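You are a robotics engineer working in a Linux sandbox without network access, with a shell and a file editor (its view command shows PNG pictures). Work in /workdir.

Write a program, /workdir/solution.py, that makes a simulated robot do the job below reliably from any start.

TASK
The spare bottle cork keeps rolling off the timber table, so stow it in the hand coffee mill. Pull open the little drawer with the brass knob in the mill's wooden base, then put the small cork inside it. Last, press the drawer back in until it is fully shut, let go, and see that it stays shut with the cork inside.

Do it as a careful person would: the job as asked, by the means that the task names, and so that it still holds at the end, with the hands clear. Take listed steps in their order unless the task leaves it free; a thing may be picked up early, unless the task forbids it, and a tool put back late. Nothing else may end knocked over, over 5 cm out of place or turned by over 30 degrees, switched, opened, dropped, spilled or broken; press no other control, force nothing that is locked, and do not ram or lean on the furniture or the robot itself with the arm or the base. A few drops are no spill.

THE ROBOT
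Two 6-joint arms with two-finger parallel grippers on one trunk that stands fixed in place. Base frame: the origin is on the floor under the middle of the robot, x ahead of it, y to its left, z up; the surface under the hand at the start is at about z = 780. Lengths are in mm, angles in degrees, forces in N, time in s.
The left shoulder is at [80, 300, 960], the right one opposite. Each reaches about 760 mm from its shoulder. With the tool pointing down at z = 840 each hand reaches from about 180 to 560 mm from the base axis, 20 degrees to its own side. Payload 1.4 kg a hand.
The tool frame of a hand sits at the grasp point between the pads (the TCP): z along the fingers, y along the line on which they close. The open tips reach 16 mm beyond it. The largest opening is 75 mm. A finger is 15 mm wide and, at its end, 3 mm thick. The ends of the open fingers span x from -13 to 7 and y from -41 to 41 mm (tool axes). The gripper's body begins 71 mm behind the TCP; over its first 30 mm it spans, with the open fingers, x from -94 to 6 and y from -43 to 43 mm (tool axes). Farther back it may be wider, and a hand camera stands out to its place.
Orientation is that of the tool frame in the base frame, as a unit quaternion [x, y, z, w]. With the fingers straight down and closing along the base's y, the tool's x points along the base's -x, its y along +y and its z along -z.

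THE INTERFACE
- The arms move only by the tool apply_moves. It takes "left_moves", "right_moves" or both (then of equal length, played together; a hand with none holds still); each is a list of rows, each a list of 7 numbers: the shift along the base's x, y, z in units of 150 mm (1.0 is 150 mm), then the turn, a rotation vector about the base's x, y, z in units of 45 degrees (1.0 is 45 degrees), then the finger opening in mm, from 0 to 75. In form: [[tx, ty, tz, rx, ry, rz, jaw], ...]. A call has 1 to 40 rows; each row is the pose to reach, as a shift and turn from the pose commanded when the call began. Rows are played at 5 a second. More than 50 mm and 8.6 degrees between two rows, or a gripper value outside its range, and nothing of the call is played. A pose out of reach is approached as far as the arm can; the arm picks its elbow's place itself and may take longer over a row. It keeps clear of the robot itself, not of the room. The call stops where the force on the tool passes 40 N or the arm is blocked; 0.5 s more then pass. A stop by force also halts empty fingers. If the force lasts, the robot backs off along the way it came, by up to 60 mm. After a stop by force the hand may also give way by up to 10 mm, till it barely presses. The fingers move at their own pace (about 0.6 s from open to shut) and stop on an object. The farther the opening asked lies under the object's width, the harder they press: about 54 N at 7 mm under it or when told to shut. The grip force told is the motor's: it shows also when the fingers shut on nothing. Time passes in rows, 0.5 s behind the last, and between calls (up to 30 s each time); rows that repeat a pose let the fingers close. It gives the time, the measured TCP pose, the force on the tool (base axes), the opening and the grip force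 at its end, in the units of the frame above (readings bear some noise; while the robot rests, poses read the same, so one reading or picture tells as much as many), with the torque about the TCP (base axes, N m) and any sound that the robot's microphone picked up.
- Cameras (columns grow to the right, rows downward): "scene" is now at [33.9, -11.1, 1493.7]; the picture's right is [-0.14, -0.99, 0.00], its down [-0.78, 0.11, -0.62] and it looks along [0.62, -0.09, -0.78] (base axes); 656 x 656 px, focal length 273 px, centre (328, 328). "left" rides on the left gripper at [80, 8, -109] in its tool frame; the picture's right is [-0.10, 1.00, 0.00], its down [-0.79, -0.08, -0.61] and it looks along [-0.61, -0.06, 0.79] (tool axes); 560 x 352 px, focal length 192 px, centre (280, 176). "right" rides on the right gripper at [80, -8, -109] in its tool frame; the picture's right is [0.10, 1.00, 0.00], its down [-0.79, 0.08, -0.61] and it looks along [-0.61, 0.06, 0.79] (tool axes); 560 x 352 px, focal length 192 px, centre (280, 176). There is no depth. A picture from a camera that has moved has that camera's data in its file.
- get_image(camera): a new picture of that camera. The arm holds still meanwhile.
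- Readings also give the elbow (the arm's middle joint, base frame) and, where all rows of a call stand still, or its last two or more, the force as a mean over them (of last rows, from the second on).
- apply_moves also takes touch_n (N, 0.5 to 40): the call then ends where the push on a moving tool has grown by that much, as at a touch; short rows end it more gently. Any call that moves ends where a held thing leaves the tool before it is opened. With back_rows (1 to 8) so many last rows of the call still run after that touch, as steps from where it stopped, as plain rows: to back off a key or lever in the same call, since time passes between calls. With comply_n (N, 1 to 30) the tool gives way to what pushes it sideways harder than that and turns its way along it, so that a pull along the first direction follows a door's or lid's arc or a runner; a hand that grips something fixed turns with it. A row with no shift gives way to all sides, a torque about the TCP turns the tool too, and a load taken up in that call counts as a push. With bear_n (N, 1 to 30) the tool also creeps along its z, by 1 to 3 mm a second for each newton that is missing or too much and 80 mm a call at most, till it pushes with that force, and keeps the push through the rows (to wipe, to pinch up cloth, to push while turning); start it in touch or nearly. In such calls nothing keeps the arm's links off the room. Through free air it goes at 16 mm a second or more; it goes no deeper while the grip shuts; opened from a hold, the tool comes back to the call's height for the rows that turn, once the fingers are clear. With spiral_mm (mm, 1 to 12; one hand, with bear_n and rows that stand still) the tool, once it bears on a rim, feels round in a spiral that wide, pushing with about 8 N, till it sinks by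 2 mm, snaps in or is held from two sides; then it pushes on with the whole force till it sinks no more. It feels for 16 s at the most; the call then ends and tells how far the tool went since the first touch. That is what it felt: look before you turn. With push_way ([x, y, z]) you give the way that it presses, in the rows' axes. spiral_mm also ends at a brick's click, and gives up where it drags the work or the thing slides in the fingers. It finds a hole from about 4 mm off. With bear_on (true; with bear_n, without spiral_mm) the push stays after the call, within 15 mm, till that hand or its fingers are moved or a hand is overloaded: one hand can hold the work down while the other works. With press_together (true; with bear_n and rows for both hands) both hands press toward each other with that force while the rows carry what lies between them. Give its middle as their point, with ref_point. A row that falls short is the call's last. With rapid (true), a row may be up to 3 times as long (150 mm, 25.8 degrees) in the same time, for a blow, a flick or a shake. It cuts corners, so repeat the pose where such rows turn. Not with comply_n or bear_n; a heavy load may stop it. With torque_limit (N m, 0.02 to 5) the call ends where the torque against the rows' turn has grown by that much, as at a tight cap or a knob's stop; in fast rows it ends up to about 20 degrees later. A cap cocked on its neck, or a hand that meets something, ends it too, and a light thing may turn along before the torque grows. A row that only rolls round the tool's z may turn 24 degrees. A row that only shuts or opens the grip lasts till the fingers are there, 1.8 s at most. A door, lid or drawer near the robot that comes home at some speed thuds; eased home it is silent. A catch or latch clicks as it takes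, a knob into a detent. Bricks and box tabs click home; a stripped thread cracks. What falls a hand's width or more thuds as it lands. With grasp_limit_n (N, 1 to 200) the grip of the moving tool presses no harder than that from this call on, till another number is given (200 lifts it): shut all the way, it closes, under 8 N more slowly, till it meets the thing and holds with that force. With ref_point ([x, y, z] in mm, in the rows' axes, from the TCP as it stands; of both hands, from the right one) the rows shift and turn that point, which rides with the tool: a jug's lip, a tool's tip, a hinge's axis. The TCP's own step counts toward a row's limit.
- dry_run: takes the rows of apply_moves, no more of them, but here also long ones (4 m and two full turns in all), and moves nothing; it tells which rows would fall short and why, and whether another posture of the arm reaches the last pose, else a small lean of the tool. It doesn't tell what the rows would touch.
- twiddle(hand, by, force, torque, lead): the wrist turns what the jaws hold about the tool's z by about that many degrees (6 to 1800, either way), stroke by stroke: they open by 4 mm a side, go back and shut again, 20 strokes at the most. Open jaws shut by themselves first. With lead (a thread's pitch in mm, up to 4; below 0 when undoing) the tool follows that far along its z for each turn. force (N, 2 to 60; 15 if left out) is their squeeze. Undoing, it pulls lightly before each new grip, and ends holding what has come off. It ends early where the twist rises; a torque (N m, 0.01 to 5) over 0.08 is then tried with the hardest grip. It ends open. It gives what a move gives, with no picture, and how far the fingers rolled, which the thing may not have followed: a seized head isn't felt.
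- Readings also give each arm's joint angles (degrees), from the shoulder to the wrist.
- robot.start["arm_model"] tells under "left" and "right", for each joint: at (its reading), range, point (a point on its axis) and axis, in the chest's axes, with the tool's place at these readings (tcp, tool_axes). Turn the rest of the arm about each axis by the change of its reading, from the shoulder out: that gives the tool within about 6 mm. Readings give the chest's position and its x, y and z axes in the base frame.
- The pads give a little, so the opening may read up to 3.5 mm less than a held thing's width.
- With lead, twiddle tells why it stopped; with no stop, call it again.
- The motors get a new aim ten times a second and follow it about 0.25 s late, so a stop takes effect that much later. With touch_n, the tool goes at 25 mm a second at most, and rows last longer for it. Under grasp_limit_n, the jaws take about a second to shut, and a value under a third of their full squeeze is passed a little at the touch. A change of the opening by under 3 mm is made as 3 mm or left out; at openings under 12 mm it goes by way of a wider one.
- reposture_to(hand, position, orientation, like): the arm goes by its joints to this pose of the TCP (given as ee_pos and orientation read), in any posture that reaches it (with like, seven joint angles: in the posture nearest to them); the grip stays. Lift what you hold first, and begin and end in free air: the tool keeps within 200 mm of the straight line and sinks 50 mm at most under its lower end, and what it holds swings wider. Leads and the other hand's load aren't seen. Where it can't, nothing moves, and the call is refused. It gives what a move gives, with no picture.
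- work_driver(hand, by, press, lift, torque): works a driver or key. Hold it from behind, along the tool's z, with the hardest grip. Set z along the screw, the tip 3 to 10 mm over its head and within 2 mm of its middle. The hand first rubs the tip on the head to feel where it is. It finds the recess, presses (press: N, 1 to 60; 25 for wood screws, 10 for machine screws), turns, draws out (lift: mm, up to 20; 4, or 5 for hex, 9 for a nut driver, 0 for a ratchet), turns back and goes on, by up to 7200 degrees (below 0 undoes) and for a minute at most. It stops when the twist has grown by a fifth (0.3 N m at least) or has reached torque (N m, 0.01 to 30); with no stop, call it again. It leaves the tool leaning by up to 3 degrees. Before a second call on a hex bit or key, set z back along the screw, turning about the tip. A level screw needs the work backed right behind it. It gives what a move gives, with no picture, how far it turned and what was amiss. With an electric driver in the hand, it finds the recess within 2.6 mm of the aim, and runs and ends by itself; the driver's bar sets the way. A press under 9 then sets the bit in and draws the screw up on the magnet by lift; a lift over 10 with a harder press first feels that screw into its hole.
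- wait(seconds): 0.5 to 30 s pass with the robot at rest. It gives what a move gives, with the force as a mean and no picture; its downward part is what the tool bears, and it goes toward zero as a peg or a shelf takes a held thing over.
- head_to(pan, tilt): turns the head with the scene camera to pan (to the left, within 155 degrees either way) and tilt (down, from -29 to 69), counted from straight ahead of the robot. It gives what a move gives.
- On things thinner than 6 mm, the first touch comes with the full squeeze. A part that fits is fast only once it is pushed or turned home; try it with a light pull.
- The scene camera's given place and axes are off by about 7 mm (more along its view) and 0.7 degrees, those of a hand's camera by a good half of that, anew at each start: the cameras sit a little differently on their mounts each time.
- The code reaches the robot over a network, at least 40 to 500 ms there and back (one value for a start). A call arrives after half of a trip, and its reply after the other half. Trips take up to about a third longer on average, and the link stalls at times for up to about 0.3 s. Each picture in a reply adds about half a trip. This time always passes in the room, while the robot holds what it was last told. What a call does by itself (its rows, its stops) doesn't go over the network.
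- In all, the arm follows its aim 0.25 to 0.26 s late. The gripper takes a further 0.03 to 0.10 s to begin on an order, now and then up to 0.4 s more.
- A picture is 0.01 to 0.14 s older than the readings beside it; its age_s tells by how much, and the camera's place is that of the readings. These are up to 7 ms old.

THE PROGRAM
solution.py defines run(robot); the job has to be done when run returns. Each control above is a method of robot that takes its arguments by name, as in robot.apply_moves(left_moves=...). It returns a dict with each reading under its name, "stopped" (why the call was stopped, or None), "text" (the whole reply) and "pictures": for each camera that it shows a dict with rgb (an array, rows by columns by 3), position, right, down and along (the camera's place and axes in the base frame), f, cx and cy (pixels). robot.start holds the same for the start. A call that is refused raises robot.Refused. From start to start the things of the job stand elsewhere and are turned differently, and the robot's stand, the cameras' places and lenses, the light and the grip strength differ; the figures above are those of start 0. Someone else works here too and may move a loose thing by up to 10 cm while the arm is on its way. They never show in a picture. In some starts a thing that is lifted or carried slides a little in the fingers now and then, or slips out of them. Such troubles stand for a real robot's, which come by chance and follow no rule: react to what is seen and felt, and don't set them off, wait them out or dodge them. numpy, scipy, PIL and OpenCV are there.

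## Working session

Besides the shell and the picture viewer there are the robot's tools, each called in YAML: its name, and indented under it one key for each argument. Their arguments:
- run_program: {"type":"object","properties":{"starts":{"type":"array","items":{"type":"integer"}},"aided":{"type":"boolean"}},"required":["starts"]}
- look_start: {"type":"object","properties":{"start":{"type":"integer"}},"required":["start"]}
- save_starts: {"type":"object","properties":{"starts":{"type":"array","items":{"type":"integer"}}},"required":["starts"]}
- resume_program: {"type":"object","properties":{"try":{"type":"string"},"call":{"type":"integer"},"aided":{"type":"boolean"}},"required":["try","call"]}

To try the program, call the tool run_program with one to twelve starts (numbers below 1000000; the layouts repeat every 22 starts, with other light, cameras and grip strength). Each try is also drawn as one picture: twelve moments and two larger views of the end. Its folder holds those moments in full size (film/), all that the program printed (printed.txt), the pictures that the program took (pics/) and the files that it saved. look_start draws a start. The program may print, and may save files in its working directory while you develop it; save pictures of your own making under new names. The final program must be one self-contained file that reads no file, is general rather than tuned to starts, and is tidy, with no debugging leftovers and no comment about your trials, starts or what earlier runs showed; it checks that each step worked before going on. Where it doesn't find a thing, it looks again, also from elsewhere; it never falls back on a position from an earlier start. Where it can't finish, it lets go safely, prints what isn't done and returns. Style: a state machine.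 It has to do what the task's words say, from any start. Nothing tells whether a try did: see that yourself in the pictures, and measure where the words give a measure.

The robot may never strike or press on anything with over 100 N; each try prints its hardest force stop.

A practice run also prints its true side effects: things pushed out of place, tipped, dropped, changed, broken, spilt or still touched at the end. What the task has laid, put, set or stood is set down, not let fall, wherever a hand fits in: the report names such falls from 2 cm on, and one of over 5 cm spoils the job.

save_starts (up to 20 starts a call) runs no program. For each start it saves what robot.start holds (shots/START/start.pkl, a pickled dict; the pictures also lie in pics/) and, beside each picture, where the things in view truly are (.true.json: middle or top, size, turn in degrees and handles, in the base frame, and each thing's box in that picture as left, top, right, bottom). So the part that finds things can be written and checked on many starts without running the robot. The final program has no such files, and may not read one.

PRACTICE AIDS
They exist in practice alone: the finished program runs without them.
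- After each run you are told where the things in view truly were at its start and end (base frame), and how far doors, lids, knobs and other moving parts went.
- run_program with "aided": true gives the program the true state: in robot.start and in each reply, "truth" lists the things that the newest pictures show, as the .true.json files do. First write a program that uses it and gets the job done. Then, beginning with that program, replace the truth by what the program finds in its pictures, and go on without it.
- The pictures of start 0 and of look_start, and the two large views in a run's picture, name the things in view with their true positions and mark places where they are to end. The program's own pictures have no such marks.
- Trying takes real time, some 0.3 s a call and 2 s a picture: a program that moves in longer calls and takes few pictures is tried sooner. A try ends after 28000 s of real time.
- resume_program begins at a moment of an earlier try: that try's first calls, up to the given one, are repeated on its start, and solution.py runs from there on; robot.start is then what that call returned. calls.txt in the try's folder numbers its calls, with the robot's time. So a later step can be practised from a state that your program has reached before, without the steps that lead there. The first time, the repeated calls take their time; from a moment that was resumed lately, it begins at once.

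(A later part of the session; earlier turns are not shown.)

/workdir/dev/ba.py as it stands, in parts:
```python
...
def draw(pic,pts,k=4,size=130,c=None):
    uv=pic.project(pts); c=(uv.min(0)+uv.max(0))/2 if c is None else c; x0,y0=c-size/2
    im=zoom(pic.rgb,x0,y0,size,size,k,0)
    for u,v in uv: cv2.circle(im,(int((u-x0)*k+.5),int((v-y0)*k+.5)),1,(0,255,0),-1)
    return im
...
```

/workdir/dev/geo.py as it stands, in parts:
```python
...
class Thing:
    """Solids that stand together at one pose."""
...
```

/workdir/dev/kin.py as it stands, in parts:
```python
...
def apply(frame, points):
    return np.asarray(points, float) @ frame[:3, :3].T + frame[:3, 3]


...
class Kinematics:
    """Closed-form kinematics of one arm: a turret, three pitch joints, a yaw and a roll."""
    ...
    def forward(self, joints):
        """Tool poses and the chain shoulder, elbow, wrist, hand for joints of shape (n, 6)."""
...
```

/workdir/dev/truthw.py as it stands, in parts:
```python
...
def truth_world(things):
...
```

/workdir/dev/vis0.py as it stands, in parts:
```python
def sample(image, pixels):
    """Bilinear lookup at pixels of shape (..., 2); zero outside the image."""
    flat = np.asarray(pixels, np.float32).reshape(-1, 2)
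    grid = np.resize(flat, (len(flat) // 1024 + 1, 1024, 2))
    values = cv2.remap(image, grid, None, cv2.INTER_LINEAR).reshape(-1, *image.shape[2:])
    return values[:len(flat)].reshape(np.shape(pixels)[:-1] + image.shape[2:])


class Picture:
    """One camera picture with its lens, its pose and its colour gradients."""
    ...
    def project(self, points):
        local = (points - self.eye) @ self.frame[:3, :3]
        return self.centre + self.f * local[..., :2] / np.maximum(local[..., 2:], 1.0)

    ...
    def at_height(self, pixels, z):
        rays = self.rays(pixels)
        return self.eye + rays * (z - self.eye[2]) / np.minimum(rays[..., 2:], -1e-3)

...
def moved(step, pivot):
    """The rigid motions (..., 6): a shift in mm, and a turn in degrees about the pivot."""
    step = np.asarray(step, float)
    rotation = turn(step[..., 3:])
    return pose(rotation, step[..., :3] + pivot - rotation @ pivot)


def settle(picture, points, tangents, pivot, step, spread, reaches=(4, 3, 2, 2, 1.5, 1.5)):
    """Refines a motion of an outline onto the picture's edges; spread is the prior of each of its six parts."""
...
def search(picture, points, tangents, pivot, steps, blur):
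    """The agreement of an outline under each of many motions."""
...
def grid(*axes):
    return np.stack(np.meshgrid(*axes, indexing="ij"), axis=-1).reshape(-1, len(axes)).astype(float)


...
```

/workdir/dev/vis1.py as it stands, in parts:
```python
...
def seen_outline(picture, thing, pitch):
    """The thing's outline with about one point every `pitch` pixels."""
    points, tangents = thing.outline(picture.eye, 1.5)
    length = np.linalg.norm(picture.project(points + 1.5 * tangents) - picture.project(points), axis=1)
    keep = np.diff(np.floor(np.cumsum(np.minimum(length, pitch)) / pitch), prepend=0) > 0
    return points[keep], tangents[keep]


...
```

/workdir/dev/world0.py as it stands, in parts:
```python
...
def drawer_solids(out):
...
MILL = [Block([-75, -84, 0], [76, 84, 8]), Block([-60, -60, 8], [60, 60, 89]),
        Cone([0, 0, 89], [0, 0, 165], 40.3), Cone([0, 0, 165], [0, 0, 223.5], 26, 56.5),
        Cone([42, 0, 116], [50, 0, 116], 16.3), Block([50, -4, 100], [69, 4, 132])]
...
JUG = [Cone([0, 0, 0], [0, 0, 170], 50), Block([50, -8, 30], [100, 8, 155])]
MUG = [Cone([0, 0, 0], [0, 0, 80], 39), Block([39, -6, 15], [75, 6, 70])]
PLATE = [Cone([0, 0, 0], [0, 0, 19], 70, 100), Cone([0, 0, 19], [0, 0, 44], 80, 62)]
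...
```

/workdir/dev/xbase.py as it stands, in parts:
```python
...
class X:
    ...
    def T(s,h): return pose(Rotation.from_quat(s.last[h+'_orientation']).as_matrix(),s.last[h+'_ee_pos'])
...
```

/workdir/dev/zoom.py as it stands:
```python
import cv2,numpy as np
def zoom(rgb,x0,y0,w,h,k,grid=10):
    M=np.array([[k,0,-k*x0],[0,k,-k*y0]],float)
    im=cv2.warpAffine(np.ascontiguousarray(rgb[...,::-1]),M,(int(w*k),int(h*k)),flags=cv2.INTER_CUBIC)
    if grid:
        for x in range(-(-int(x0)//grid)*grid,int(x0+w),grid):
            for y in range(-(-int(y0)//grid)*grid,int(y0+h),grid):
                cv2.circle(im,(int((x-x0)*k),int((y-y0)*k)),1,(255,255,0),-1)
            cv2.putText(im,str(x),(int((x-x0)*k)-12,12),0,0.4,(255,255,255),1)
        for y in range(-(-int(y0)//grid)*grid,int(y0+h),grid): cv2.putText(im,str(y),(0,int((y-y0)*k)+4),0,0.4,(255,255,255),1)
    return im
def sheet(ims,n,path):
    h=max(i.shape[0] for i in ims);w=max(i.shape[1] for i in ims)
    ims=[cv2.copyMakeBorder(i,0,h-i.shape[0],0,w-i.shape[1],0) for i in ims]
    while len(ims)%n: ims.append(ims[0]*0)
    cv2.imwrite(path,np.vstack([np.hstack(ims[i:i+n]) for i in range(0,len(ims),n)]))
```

View /workdir/dev/m1.png

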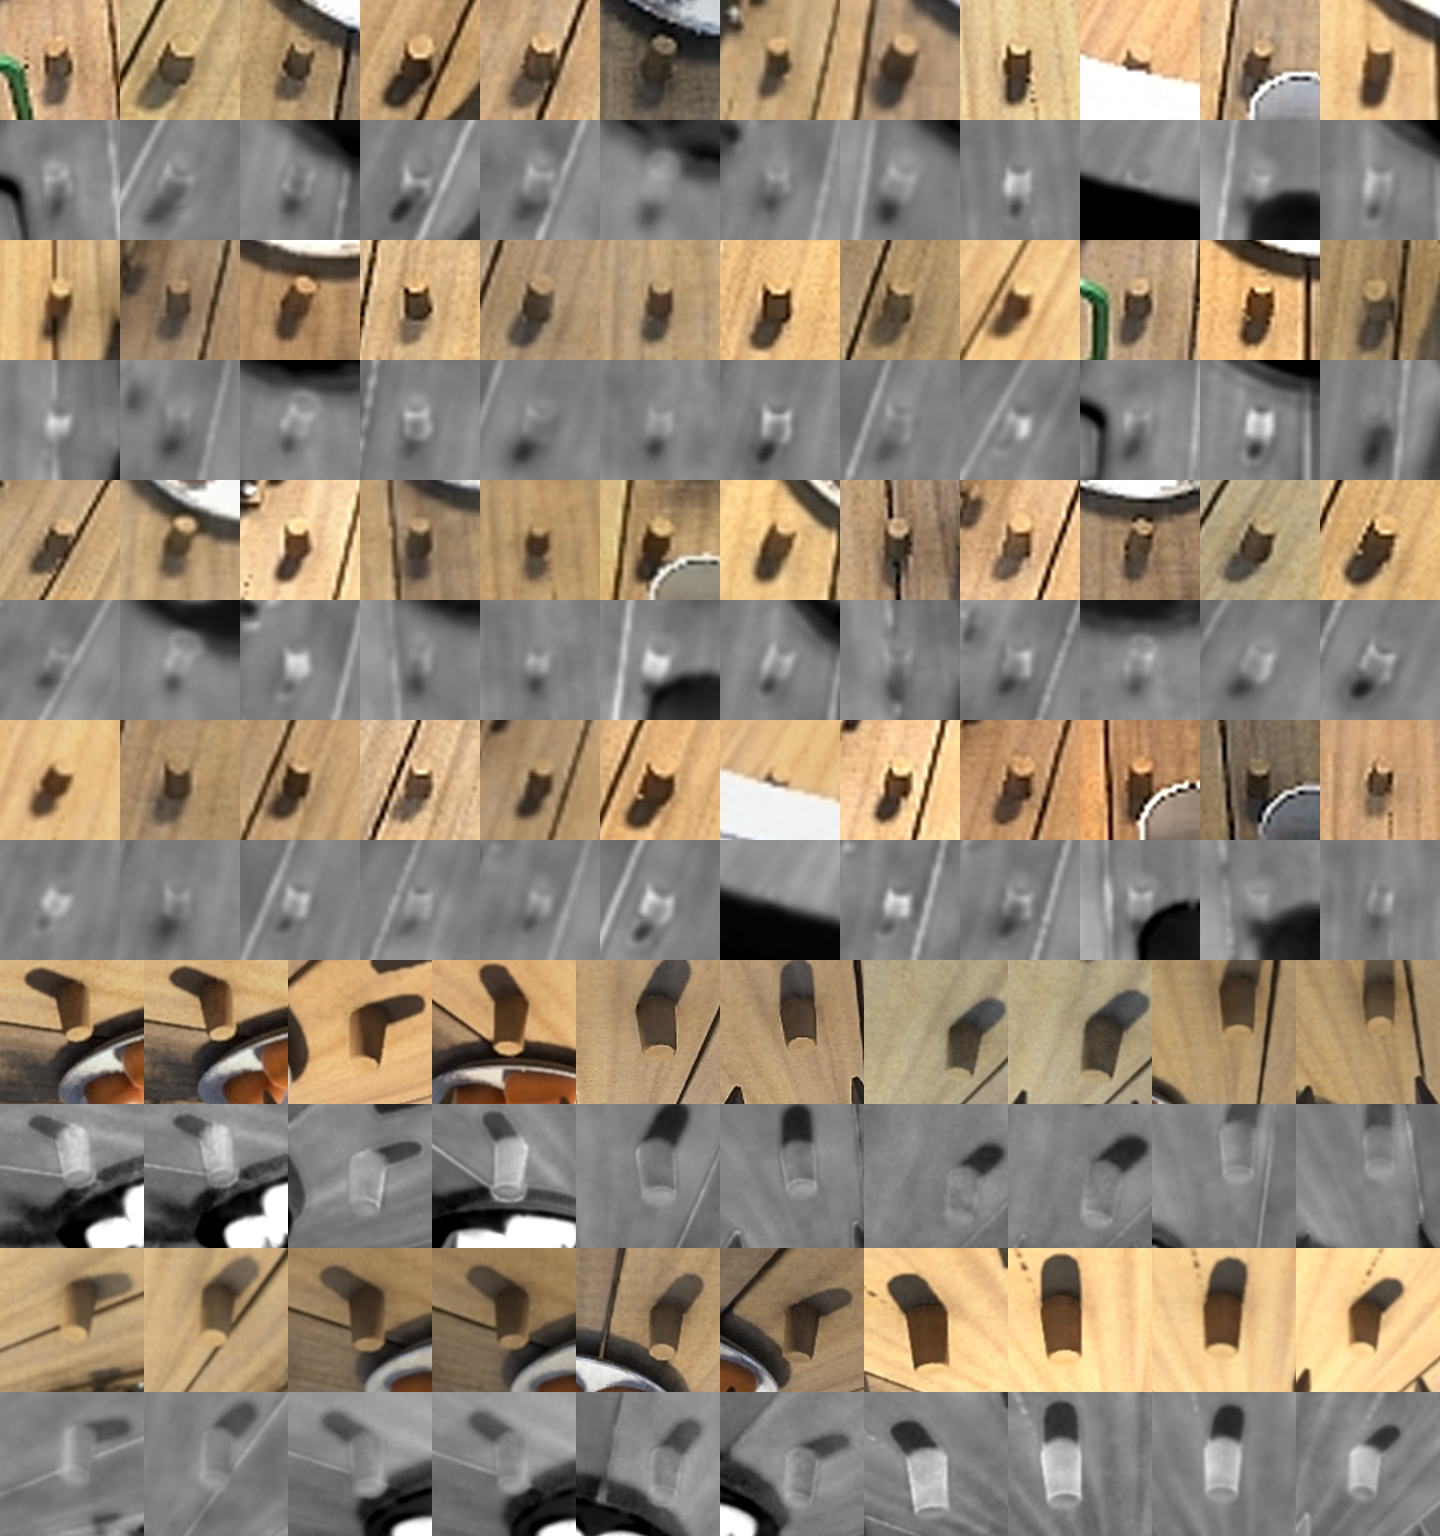

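```bash
cd /workdir && cat > dev/t7.py <<'E'
import pickle,sys,json,time,os,glob
sys.path.insert(0,'dev')
for f in ('kin','geo','vis0','vis1','world0','truthw'): exec(open(f'dev/{f}.py').read())
from zoom import *
from ba import draw
np.set_printoptions(precision=2,suppress=True,linewidth=190,sign=' ')
C={};ims=[]
def ring(r,z,n=16): a=np.linspace(0,2*np.pi,n,endpoint=False); return np.c_[r*np.cos(a),r*np.sin(a),np.full(n,z)]
for s in sorted(int(x) for x in os.listdir('shots')):
    if s%22 in(10,16,19): continue
    st=pickle.load(open(f'shots/{s}/start.pkl','rb'));p=Picture(st['pictures']['scene'])
    M,W,cork=truth_world(json.load(open(f'shots/{s}/pics/000_scene.true.json'))['things'])
    W.append(Thing(MILL+drawer_solids(0),M))
    pts,tan=map(np.vstack,zip(*[seen_outline(p,t,1) for t in W]))
    g=grid(np.arange(-2.5,2.6,.2),np.arange(-2.5,2.6,.2),[0])@p.frame[:3,:3].T; g=np.hstack([g*0,g])
    s0,sc=settle(p,pts,tan,p.eye,g[np.argmax(search(p,pts,tan,p.eye,g,0.7))],[5,5,5,.6,.6,.6],(2,1.5,1.5));p.frame=np.linalg.inv(moved(s0,p.eye))@p.frame
    def col(n,P): C.setdefault(n,[]).append(np.median(sample(p.tones,p.project(P)),0))
    col('table',apply(M,grid(np.arange(100,400,10),np.arange(-250,150,10),[0])));col('red',apply(M,ring(15,110)));col('brass',apply(M,ring(5,160)));col('cork',ring(2,-3)+cork)
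    for t in W:
        if t.solids is JUG: col('juice',apply(t.frame,ring(30,55)));col('green',apply(t.frame,[[94,0,z] for z in range(50,140,10)]))
        if t.solids is MUG: col('mug',apply(t.frame,ring(25,80)))
        if t.solids is PLATE: col('plate',apply(t.frame,ring(90,16)));col('orange',apply(t.frame,ring(44,25,3)))
    if s in(3,14): ims.append(draw(p,pts[::2],3.7,210)); 
    if s==0: print(p.at_height([(97,501),(519,448),(576,586)],893))
for n,v in C.items():
    v=np.array(v);print(n,np.percentile(v,[0,50,100],axis=0).T.ravel(), (np.percentile(v-C['table'],[0,50,100],axis=0).T.ravel() if len(v)==len(C['table']) else ''))
sheet(ims,2,'dev/m1.png')
for side,c in [('right',[-0.9,3.9,-6.3,8.5,0,-1.7]),('left',[-.1,-.5,1,.1,.3,1.7]),('left',[0.2,-3.4,5.4,-5.3,-2.6,-6.8]),('left',[0.4,-5.4,9.1,-7.9,-1.2,1.3]),('left',[-0.4,0.7,-0.9,2.1,-0.4,-1.1]),('right',[0.5,3.5,-5.7,5.6,3.5,-2.]),('right',[0.8,1.4,-3.,3.1,3.,-1.5]),('left',[0.8,-1.9,3.9,-3.5,1.6,-1.1])]:
    k=Kinematics(side,st)
    for q in ([0,26.7,93.3,59.8,90,0],[0,25,105,20,90,0],[0,0,120,25,90,0]):
        F=k.forward([q,np.add(q,c)])[0];print(F[1,:3,3]-F[0,:3,3],end='')
    print()
E
python3 dev/t7.py
```

```text
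[[ 157.97  404.5   893.  ]
 [ 138.89 -437.94  893.  ]
 [ -71.58 -407.75  893.  ]]
table [ 4.89  5.17  5.41  0.12  0.16  0.29  0.19  0.26  0.37] [ 0.  0.  0.  0.  0.  0.  0.  0.  0.]
red [ 3.87  4.06  4.25  0.57  0.63  0.74  0.05  0.13  0.25] [-1.29 -1.1  -0.93  0.42  0.46  0.52 -0.17 -0.13 -0.07]
brass [ 3.73  3.93  4.14  0.35  0.44  0.55  0.42  0.5   0.62] [-1.45 -1.25 -1.11  0.19  0.27  0.33  0.12  0.24  0.32]
cork [ 3.98  4.46  4.91  0.12  0.22  0.32  0.18  0.3   0.47] [-1.07 -0.75 -0.13 -0.01  0.05  0.19 -0.05  0.04  0.15]
mug [ 3.88  4.99  5.24 -0.05  0.01  0.14 -0.07  0.03  0.15] 
juice [ 4.79  5.01  5.19  0.24  0.29  0.41  0.28  0.43  0.64] [-0.37 -0.18 -0.02  0.09  0.13  0.19  0.09  0.16  0.36]
green [ 4.09  4.37  4.96 -0.31 -0.13  0.05  0.27  0.41  0.57] [-1.03 -0.8  -0.22 -0.45 -0.3  -0.13  0.04  0.17  0.23]
plate [ 5.05  5.36  5.54 -0.02  0.03  0.13 -0.02  0.03  0.13] [-0.07  0.21  0.33 -0.16 -0.14 -0.09 -0.29 -0.23 -0.19]
orange [ 4.63  4.91  5.27  0.29  0.43  0.55  0.33  0.46  0.65] [-0.67 -0.24 -0.02  0.13  0.27  0.31  0.05  0.2   0.38]
[-6.87 -6.5   7.54][-4.52 -8.15 -5.99][-3.56 -6.97  0.02]
[-5.19  0.15 -0.62][-5.47  0.33 -1.85][-5.24  0.19 -3.17]
[-2.57 -3.52 -3.92][-5.01 -3.87  3.6 ][-5.36 -3.61 -2.49]
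[-10.06  -6.77  -7.82][-14.09  -7.46   1.76][-13.96  -6.93  -8.54]
[-4.84  2.    0.94][-4.38  2.72 -3.19][-3.96  2.2  -2.43]
[ 2.64 -8.73  5.05][ 4.63 -7.82 -2.59][ 5.18 -8.48  3.56]
[ 1.44 -5.14  5.32][ 2.75 -3.69  1.75][ 2.42 -4.75  4.37]
[-4.13  0.84 -5.56][-6.02 -0.56 -1.95][-5.58  0.49 -5.73]
```

View /workdir/dev/m1.png

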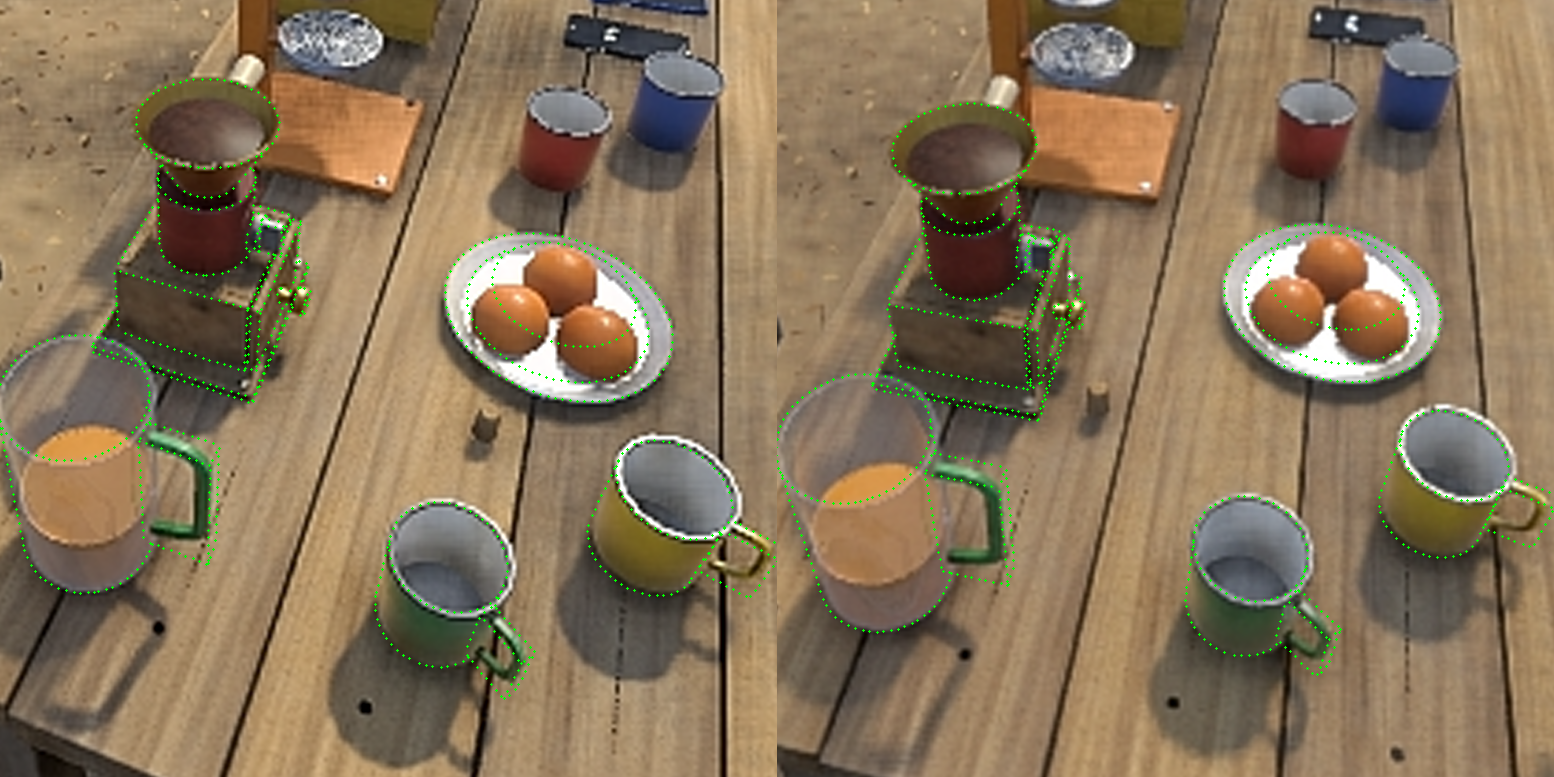

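```bash
cd /workdir; ls; ls dev; cat dev/kin.py dev/geo.py
```

```text
dev
pics
runs
shots
solution.py
start0
ba.py
ba2.py
errs.pkl
fing.py
geo.py
kin.py
lst.py
m1.png
m2.png
mont.py
t1.py
t2.py
t3.py
t4.py
t5.py
t6.py
t7.py
truthw.py
vis0.py
vis1.py
world0.py
x1.py
x2.py
xbase.py
xplan.py
zoom.py
import numpy as np
import cv2
from scipy.spatial.transform import Rotation

TABLE_Z = 780.0
UP = np.array([0.0, 0.0, 1.0])


def unit(v):
    v = np.asarray(v, float)
    return v / np.maximum(np.linalg.norm(v, axis=-1, keepdims=True), 1e-9)


def pose(rotation, position):
    rotation, position = np.asarray(rotation, float), np.asarray(position, float)
    out = np.zeros(np.broadcast_shapes(rotation.shape[:-2], position.shape[:-1]) + (4, 4))
    out[..., :3, :3], out[..., :3, 3], out[..., 3, 3] = rotation, position, 1.0
    return out


def turn(vector_deg):
    return Rotation.from_rotvec(vector_deg, degrees=True).as_matrix()


def turn_of(rotation):
    return Rotation.from_matrix(rotation).as_rotvec(degrees=True)


def apply(frame, points):
    return np.asarray(points, float) @ frame[:3, :3].T + frame[:3, 3]


def shifted(frame, shift):
    return pose(frame[..., :3, :3], frame[..., :3, 3] + shift)


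class Kinematics:
    """Closed-form kinematics of one arm: a turret, three pitch joints, a yaw and a roll."""

    UPPER, FORE, FORE_BEND, WRIST = 264.0, 252.2, 13.77, 74.0
    TCP = np.array([44.0, 0.0, 166.6])

    def __init__(self, side, start):
        model = start["arm_model"][side]
        self.sign = 1.0 if side == "left" else -1.0
        self.limits = np.delete(np.array(model["range"]), 2, axis=0)
        self.base = np.array([*model["point"][0][:2], 0.0]) + start["chest position"]

    def forward(self, joints):
        """Tool poses and the chain shoulder, elbow, wrist, hand for joints of shape (n, 6)."""
        q = np.radians(np.atleast_2d(joints)).T[..., None]
        heading = -self.sign * q[0]
        out = np.cos(heading) * [1, 0, 0] + np.sin(heading) * [0, 1, 0]
        across = np.cross(UP, out)

        def way(angle):
            return np.sin(angle) * out + np.cos(angle) * UP

        shoulder = self.base + 20.0 * out
        elbow = shoulder + self.UPPER * way(q[1])
        wrist = elbow + self.FORE * way(q[1] + q[2] - np.radians(self.FORE_BEND))
        pitch = q[1] + q[2] + q[3]
        hand = wrist + self.WRIST * way(pitch)
        yaw, roll = self.sign * (q[4] - np.pi / 2), -self.sign * q[5]
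        z = np.cos(yaw) * way(pitch) + np.sin(yaw) * across
        x0 = way(pitch + np.pi / 2)
        x = np.cos(roll) * x0 + np.sin(roll) * np.cross(z, x0)
        axes = np.stack([x, np.cross(z, x), z], axis=-1)
        return pose(axes, hand + axes @ self.TCP), np.stack([shoulder, elbow, wrist, hand], axis=1)

    def inverse(self, tools):
        """Joints (n, 6) for tool poses, and how many degrees they keep from their limits."""
        tools = tools.reshape(-1, 4, 4)
        x, z = tools[:, :3, 0], tools[:, :3, 2]
        hand = tools[:, :3, 3] - tools[:, :3, :3] @ self.TCP - self.base
        out = unit(hand * [1, 1, 0])
        pitch = np.arctan2((z * out).sum(1), z[:, 2]) % (2 * np.pi)
        yaw = np.arcsin(np.clip((z * np.cross(UP, out)).sum(1), -1, 1))
        x0 = np.cos(pitch)[:, None] * out - np.sin(pitch)[:, None] * UP
        roll = np.arctan2((x * np.cross(z, x0)).sum(1), (x * x0).sum(1))
        ahead = (hand * out).sum(1) - 20.0 - self.WRIST * np.sin(pitch)
        above = hand[:, 2] - self.WRIST * np.cos(pitch)
        fold = (ahead ** 2 + above ** 2 - self.UPPER ** 2 - self.FORE ** 2) / (2 * self.UPPER * self.FORE)
        bend = np.arccos(np.clip(fold, -1, 1))
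        lift = np.arctan2(ahead, above) - np.arctan2(self.FORE * np.sin(bend), self.UPPER + self.FORE * np.cos(bend))
        elbow = bend + np.radians(self.FORE_BEND)
        joints = np.degrees(np.stack([-self.sign * np.arctan2(out[:, 1], out[:, 0]), lift, elbow,
                                      pitch - lift - elbow, np.pi / 2 + self.sign * yaw, -self.sign * roll], axis=1))
        spare = np.minimum(joints - self.limits[:, 0], self.limits[:, 1] - joints).min(1)
        return joints, np.minimum(spare, np.degrees(bend) - 20.0)


class Block:
    """A box along the axes of its model."""

    def __init__(self, low, high):
        self.middle, self.half = np.add(high, low) / 2.0, np.subtract(high, low) / 2.0

    def distance(self, points):
        over = np.abs(points - self.middle) - self.half
        return np.linalg.norm(np.maximum(over, 0), axis=-1) + np.minimum(over.max(-1), 0)

    def outline(self, eye, spacing):
        for axis in range(3):
            count = max(int(2 * self.half[axis] / spacing), 1)
            along = np.outer((np.arange(count) + 0.5) / count * 2 - 1, np.eye(3)[axis])
            for corner in ([1, 1], [1, -1], [-1, 1], [-1, -1]):
                signs = np.insert(corner, axis, 0)
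                if (signs * (eye - self.middle) > self.half).any():
                    yield self.middle + (signs + along) * self.half, np.tile(np.eye(3)[axis], (count, 1))


class Cone:
    """A cylinder or blunt cone between two points."""

    def __init__(self, foot, head, foot_radius, head_radius=None):
        self.foot, self.axis = np.array(foot, float), unit(np.subtract(head, foot))
        self.length = np.linalg.norm(np.subtract(head, foot))
        self.radii = (foot_radius, foot_radius if head_radius is None else head_radius)
        self.flare = (self.radii[1] - self.radii[0]) / self.length

    def distance(self, points):
        height = (points - self.foot) @ self.axis
        spoke = np.linalg.norm(points - self.foot - height[..., None] * self.axis, axis=-1)
        side = spoke - self.radii[0] - self.flare * np.clip(height, 0, self.length)
        side = side / np.hypot(1, self.flare)
        end = np.maximum(-height, height - self.length)
        return np.hypot(np.maximum(side, 0), np.maximum(end, 0)) + np.minimum(np.maximum(side, end), 0)

    def outline(self, eye, spacing):
        height = (eye - self.foot) @ self.axis
        spoke = eye - self.foot - height * self.axis
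        near, beside = unit(spoke), np.cross(self.axis, unit(spoke))
        horizon = (self.radii[0] + self.flare * height) / max(np.linalg.norm(spoke), 1e-6)
        for radius, level, faced in zip(self.radii, (0, self.length), (height < 0, height > self.length)):
            angle = np.linspace(0, 2 * np.pi, max(int(2 * np.pi * radius / spacing), 20), endpoint=False)
            angle = angle[faced | (np.cos(angle) > horizon), None]
            yield (self.foot + level * self.axis + radius * (np.cos(angle) * near + np.sin(angle) * beside),
                   np.cos(angle) * beside - np.sin(angle) * near)
        count = max(int(self.length / spacing), 1)
        level = (np.arange(count)[:, None] + 0.5) / count * self.length
        for sign in (1, -1) if abs(horizon) < 1 else ():
            out = horizon * near + sign * np.sqrt(1 - horizon ** 2) * beside
            yield (self.foot + level * self.axis + (self.radii[0] + self.flare * level) * out,
                   np.tile(unit(self.axis + self.flare * out), (count, 1)))


class Thing:
    """Solids that stand together at one pose."""

    def __init__(self, solids, frame=np.eye(4)):
        self.solids, self.frame = solids, frame

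    def distance(self, points):
        local = apply(np.linalg.inv(self.frame), points)
        return np.min([solid.distance(local) for solid in self.solids], axis=0)

    def hides(self, points, eye):
        """Whether the thing stands between each point and the eye."""
        way, left = unit(eye - points), np.linalg.norm(eye - points, axis=-1)
        gone, hidden = np.full(len(points), 1.0), np.zeros(len(points), bool)
        for _ in range(24):
            free = self.distance(points + np.minimum(gone, left)[:, None] * way)
            hidden |= free < -0.3
            gone += np.maximum(free, 1.0 + 0.15 * gone)
        return hidden

    def outline(self, eye, spacing):
        """Points and tangents of the edges and contours that show from the eye."""
        local = apply(np.linalg.inv(self.frame), eye)
        points, tangents = map(np.vstack, zip(*(part for s in self.solids for part in s.outline(local, spacing))))
        points, tangents = apply(self.frame, points), tangents @ self.frame[:3, :3].T
        shown = ~self.hides(points, eye)
        return points[shown], tangents[shown]
```

```bash
cd /workdir; cat dev/vis0.py dev/vis1.py dev/world0.py
```

```text
def sample(image, pixels):
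    """Bilinear lookup at pixels of shape (..., 2); zero outside the image."""
    flat = np.asarray(pixels, np.float32).reshape(-1, 2)
    grid = np.resize(flat, (len(flat) // 1024 + 1, 1024, 2))
    values = cv2.remap(image, grid, None, cv2.INTER_LINEAR).reshape(-1, *image.shape[2:])
    return values[:len(flat)].reshape(np.shape(pixels)[:-1] + image.shape[2:])


class Picture:
    """One camera picture with its lens, its pose and its colour gradients."""

    def __init__(self, data):
        self.rgb, self.f = data["rgb"], data["f"]
        self.centre = np.array([data["cx"], data["cy"]]) - 0.5
        axes = np.stack([data["right"], data["down"], data["along"]], axis=1)
        self.frame = pose(Rotation.from_matrix(axes).as_matrix(), data["position"])
        self.free = np.ones(self.rgb.shape[:2], np.float32)
        red, green, blue = cv2.split(np.log(cv2.GaussianBlur(self.rgb.astype(np.float32), (0, 0), 0.6) + 20))
        tints = [cv2.GaussianBlur(tint, (0, 0), 0.6) for tint in (red - green, green - blue)]
        self.tones = cv2.merge([(red + green + blue) / 3, *tints])
        self.slopes = [cv2.Scharr(self.tones, -1, dx, 1 - dx) / 32 for dx in (1, 0)]
        xx, yy, xy = ((self.slopes[a] * self.slopes[b]).sum(-1) for a, b in ((0, 0), (1, 1), (0, 1)))
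        self.grain = cv2.merge([xx - yy, 2 * xy]) / (xx + yy + 0.035 ** 2)[..., None]

    @property
    def eye(self):
        return self.frame[:3, 3]

    def project(self, points):
        local = (points - self.eye) @ self.frame[:3, :3]
        return self.centre + self.f * local[..., :2] / np.maximum(local[..., 2:], 1.0)

    def rays(self, pixels):
        flat = (np.asarray(pixels, float) - self.centre) / self.f
        return unit(np.concatenate([flat, np.ones_like(flat[..., :1])], axis=-1) @ self.frame[:3, :3].T)

    def at_height(self, pixels, z):
        rays = self.rays(pixels)
        return self.eye + rays * (z - self.eye[2]) / np.minimum(rays[..., 2:], -1e-3)

    def trace(self, points, tangents):
        """Pixels and picture normals of outline points."""
        pixels = self.project(points)
        return pixels, unit(self.project(points + 0.5 * tangents) - pixels)[..., ::-1] * [1, -1]

    def agreement(self, points, tangents, blur=0.0):
        """How well the picture's edges follow outlines of shape (..., n, 3), from -1 to 1."""
        pixels, normals = self.trace(points, tangents)
        grain = self.grain * self.free[..., None]
        grain = sample(cv2.GaussianBlur(grain, (0, 0), blur) if blur else grain, pixels)
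        nx, ny = normals[..., 0], normals[..., 1]
        votes = grain[..., 0] * (nx * nx - ny * ny) + grain[..., 1] * 2 * nx * ny
        return votes.sum(-1) / np.maximum(sample(self.free, pixels).sum(-1), 0.5 * votes.shape[-1])

    def edge_offsets(self, pixels, normals, reach):
        """Distance along each normal to the likeliest edge, and the trust in it."""
        steps = np.arange(-reach - 1, reach + 1.01, 0.5)
        probes = pixels[:, None] + steps[:, None] * normals[:, None]
        across = sum(sample(self.slopes[i], probes) * normals[:, None, i, None] for i in (0, 1))
        along = sum(sample(self.slopes[i], probes) * normals[:, None, 1 - i, None] * (2 * i - 1) for i in (0, 1))
        strength = np.linalg.norm(across, axis=-1) - 0.7 * np.linalg.norm(along, axis=-1)
        strength = cv2.GaussianBlur(np.maximum(strength, 0), (5, 1), 0.8)
        before, here, after = strength[:, :-2], strength[:, 1:-1], strength[:, 2:]
        trust = np.where((here > before) & (here >= after), here ** 2 / (here ** 2 + 0.03 ** 2), 0)
        best = np.argmax(trust * np.exp(-0.5 * (steps[1:-1] / (0.7 * reach)) ** 2), axis=1)
        pick = np.arange(len(best)), best
        vertex = 0.25 * (after - before)[pick] / np.maximum((2 * here - before - after)[pick], 1e-6)
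        return steps[best + 1] + np.clip(vertex, -0.5, 0.5), trust[pick] * (sample(self.free, pixels) > 0.99)


def moved(step, pivot):
    """The rigid motions (..., 6): a shift in mm, and a turn in degrees about the pivot."""
    step = np.asarray(step, float)
    rotation = turn(step[..., 3:])
    return pose(rotation, step[..., :3] + pivot - rotation @ pivot)


def settle(picture, points, tangents, pivot, step, spread, reaches=(4, 3, 2, 2, 1.5, 1.5)):
    """Refines a motion of an outline onto the picture's edges; spread is the prior of each of its six parts."""
    step, spread = np.array(step, float), np.asarray(spread, float)
    for reach in reaches:
        motions = moved(step + np.vstack([np.zeros(6), 0.01 * np.eye(6)]), pivot)
        pixels, normals = picture.trace(apply(motions[0], points), tangents @ motions[0, :3, :3].T)
        offsets, trust = picture.edge_offsets(pixels, normals, reach)
        slope = np.stack([((picture.project(apply(m, points)) - pixels) * normals).sum(1) / 0.01
                          for m in motions[1:]], axis=1)
        change = np.zeros(6)
        for _ in range(4):
            weight = trust / (1 + ((offsets - slope @ change) / (0.35 * reach)) ** 2) ** 2
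            change = np.linalg.solve(slope.T * weight @ slope + np.diag(spread ** -2.0),
                                     slope.T @ (weight * offsets) - step / spread ** 2)
        step += change
    motion = moved(step, pivot)
    return step, picture.agreement(apply(motion, points), tangents @ motion[:3, :3].T)


def search(picture, points, tangents, pivot, steps, blur):
    """The agreement of an outline under each of many motions."""
    scores = []
    for motions in np.array_split(moved(steps, pivot), len(steps) * len(points) // 400000 + 1):
        rotations = motions[:, :3, :3].transpose(0, 2, 1)
        scores.append(picture.agreement(points @ rotations + motions[:, None, :3, 3], tangents @ rotations, blur))
    return np.concatenate(scores)


def grid(*axes):
    return np.stack(np.meshgrid(*axes, indexing="ij"), axis=-1).reshape(-1, len(axes)).astype(float)


def peaks(places, scores, apart, count):
    """Indices of the best scores whose places lie apart from each other."""
    scores, found = np.array(scores, float), []
    while len(found) < count and np.isfinite(scores).any():
        found.append(int(np.argmax(scores)))
        scores[np.linalg.norm(places - places[found[-1]], axis=1) < apart] = -np.inf
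    return found


FINGER_EDGES = {-1: [[-45.8, -1.7, -33.7], [-8.8, -0.1, 12.6], [6.6, -0.9, 18.7],
                     [6.3, -6.8, -12.8], [6.0, -22.7, -50.2], [6.1, -23.0, -70.4]],
                1: [[-60.8, 3.2, -45.1], [-8.9, 0.6, 15.1], [5.9, 1.4, 19.2],
                    [6.0, 7.0, -12.5], [5.4, 24.9, -53.7], [5.2, 25.5, -63.1]]}
PALM = [[5, y, z] for y in (-44, 44) for z in (-71, -110)]


def finger_corners(side, gap):
    """The contour of each finger as its camera sees it, in the tool frame."""
    mirror = [1, 1 if side == "right" else -1, 1]
    return [(np.array(corners) + [0, sign * gap / 2, 0]) * mirror for sign, corners in FINGER_EDGES.items()]


def find_mount(picture, side, gap):
    """The camera's pose in the tool frame, from where the fingers show; the picture is posed in that frame."""
    edges = [(a, b, count) for corners in finger_corners(side, gap)
             for a, b, count in zip(corners, corners[1:], (30, 4, 20, 20, 10))]
    points = np.vstack([a + (b - a) * (np.arange(count)[:, None] + 0.5) / count for a, b, count in edges])
    tangents = np.vstack([np.tile(unit(b - a), (count, 1)) for a, b, count in edges])
    steps = grid(*[np.arange(-12, 12.1, 1.5)] * 3, [0], [0], [0])
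    scores = search(picture, points, tangents, picture.eye, steps, 1.0)
    step, score = max((settle(picture, points, tangents, picture.eye, steps[i], [3.5] * 3 + [0.3] * 3)
                       for i in peaks(steps, scores, 3, 4)), key=lambda fit: fit[1])
    return np.linalg.inv(moved(step, picture.eye)) @ picture.frame, score


def mask_hand(picture, side, gap):
    """Marks the pixels that the hand covers; the picture is posed in the tool frame."""
    mirror = [1, 1 if side == "right" else -1, 1]
    rack = np.array([[6, y - gap / 2, z] for y in (-23, 34) for z in (-64, -90)]) * mirror
    covered = np.zeros(picture.free.shape, np.uint8)
    fingers = [np.vstack([corners, corners[-1] - [85, 0, 0], corners[0] - [30, 0, 30]])
               for corners in finger_corners(side, gap)]
    for part in (*fingers, rack, np.array(PALM)):
        cv2.fillConvexPoly(covered, cv2.convexHull(picture.project(part).round().astype(np.int32)), 1)
    picture.free = 1 - cv2.dilate(covered, np.ones((5, 5))).astype(np.float32)


def seen_outline(picture, thing, pitch):
    """The thing's outline with about one point every `pitch` pixels."""
    points, tangents = thing.outline(picture.eye, 1.5)
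    length = np.linalg.norm(picture.project(points + 1.5 * tangents) - picture.project(points), axis=1)
    keep = np.diff(np.floor(np.cumsum(np.minimum(length, pitch)) / pitch), prepend=0) > 0
    return points[keep], tangents[keep]


def register(picture, thing, doubt, rng):
    """Corrects the picture's pose by the thing's edges. `doubt` is the pose's error in mm and degrees."""
    pivot, spread = picture.eye.copy(), np.repeat(doubt, 3)
    points, tangents = seen_outline(picture, thing, 2.0)
    target = apply(thing.frame, [50, 0, 70])
    shapes = rng.normal(0, 0.8, (40, 6)) * spread
    shapes[0] = 0
    drift = np.array([apply(motion, target) for motion in moved(shapes, pivot)])
    shapes[:, 3:] += np.degrees(np.cross(unit(drift - pivot), unit(target - pivot)))
    across = np.linalg.svd((target - pivot)[None])[2][1:]
    span = 2.3 * np.hypot(doubt[1], np.degrees(doubt[0] / np.linalg.norm(target - pivot)))
    aims = grid(*[np.arange(-span, span, 0.8)] * 2)
    aims = aims[np.linalg.norm(aims, axis=1) < span] @ across
    steps = (shapes[:, None] + np.hstack([0 * aims, aims])).reshape(-1, 6)
    few = slice(None, None, max(len(points) // 130, 1))
    scores = search(picture, points[few], tangents[few], pivot, steps, 1.5)
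    scores -= 0.002 * ((steps / spread) ** 2).sum(1)

    def rated(step, reaches):
        step, score = settle(picture, points, tangents, pivot, step, spread, reaches)
        return score - 0.002 * ((step / spread) ** 2).sum(), tuple(step)

    best = max(rated(steps[i], (5, 4, 3, 2, 1.5)) for i in peaks(steps / spread, scores, 0.7, 16))
    for _ in range(12):
        nudge = moved(rng.normal(0, 1, 6) * [1, 1, 1, 2, 2, 2], target) @ moved(best[1], pivot)
        nudge[:3, 3] += unit(target - pivot) * rng.normal(0, 4)
        best = max(best, rated([*(apply(nudge, pivot) - pivot), *turn_of(nudge[:3, :3])], (4, 3, 2, 1.5, 1.5)))
    picture.frame = np.linalg.inv(moved(best[1], pivot)) @ picture.frame
    step, score = settle(picture, *seen_outline(picture, thing, 1.0), picture.eye, np.zeros(6), spread / 2, (2, 1.5, 1.5))
    picture.frame = np.linalg.inv(moved(step, picture.eye)) @ picture.frame
    return score


KNOB = np.array([91.0, 0.0, 48.0])


def drawer_solids(out):
    solids = [Block([62 + out, -57.5, 10], [70 + out, 57.5, 86]),
              Cone([70 + out, 0, 48], [86 + out, 0, 48], 6), Cone([86 + out, 0, 48], [95.5 + out, 0, 48], 11.8)]
    if out > 10:
        solids += [Block([60, -47, 12], [62 + out, 47, 18]),
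                   Block([60, -47, 12], [62 + out, -42, 74]), Block([60, 42, 12], [62 + out, 47, 74])]
    return solids


MILL = [Block([-75, -84, 0], [76, 84, 8]), Block([-60, -60, 8], [60, 60, 89]),
        Cone([0, 0, 89], [0, 0, 165], 40.3), Cone([0, 0, 165], [0, 0, 223.5], 26, 56.5),
        Cone([42, 0, 116], [50, 0, 116], 16.3), Block([50, -4, 100], [69, 4, 132])]
CRANK = [Block([-14, 40, 116], [14, 120, 214])]
JUG = [Cone([0, 0, 0], [0, 0, 170], 50), Block([50, -8, 30], [100, 8, 155])]
MUG = [Cone([0, 0, 0], [0, 0, 80], 39), Block([39, -6, 15], [75, 6, 70])]
PLATE = [Cone([0, 0, 0], [0, 0, 19], 70, 100), Cone([0, 0, 19], [0, 0, 44], 80, 62)]
CORK = [Cone([0, 0, -15], [0, 0, 15], 11, 9)]


def hand_balls(gap):
    """Balls (x, y, z, radius) in the tool frame that fill the hand at a finger opening."""
    balls = [(80, 0, -109, 22), (88, 0, -120, 24)]
    balls += [(x, 0, -128, 10) for x in (0, 20, 40, 60)]
    balls += [(-44, 0, z, 34) for z in (-115, -140, -167)]
    balls += [(x, y, -86, 19) for x in (-77, -44, -11) for y in (-28, 0, 28)]
    for side in (1, -1):
        for z, radius, xs in ((13, 3, (-9, -3, 4)), (2, 4, (-14, -5, 3)), (-12, 5, (-24, -11, 1)),
                              (-28, 7, (-38, -20, -3)), (-45, 10, (-58, -32, -7)), (-64, 13, (-80, -45, -10))):
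            balls += [(x, side * (gap / 2 + radius), z, radius) for x in xs]
    return np.array(balls, float)


def arm_balls(kinematics, joints, gap):
    """Centres (n, m, 3) and radii (m) of balls that fill the arm at each set of joints."""
    tools, chain = kinematics.forward(joints)
    hand = hand_balls(gap)
    centres = [hand[:, :3] @ tools[:, :3, :3].transpose(0, 2, 1) + tools[:, None, :3, 3]]
    radii = [hand[:, 3]]
    for link, count, radius in ((0, 6, 45), (1, 7, 45), (2, 2, 42)):
        share = np.linspace(0, 1, count + 1)[1:, None]
        centres.append(chain[:, None, link] * (1 - share) + chain[:, None, link + 1] * share)
        radii.append(np.full(count, radius))
    return np.concatenate(centres, axis=1), np.concatenate(radii)


def room_left(things, centres, radii):
    free = np.min([centres[..., 2] - TABLE_Z] + [thing.distance(centres) for thing in things], axis=0)
    return (free - radii).min(-1)
```

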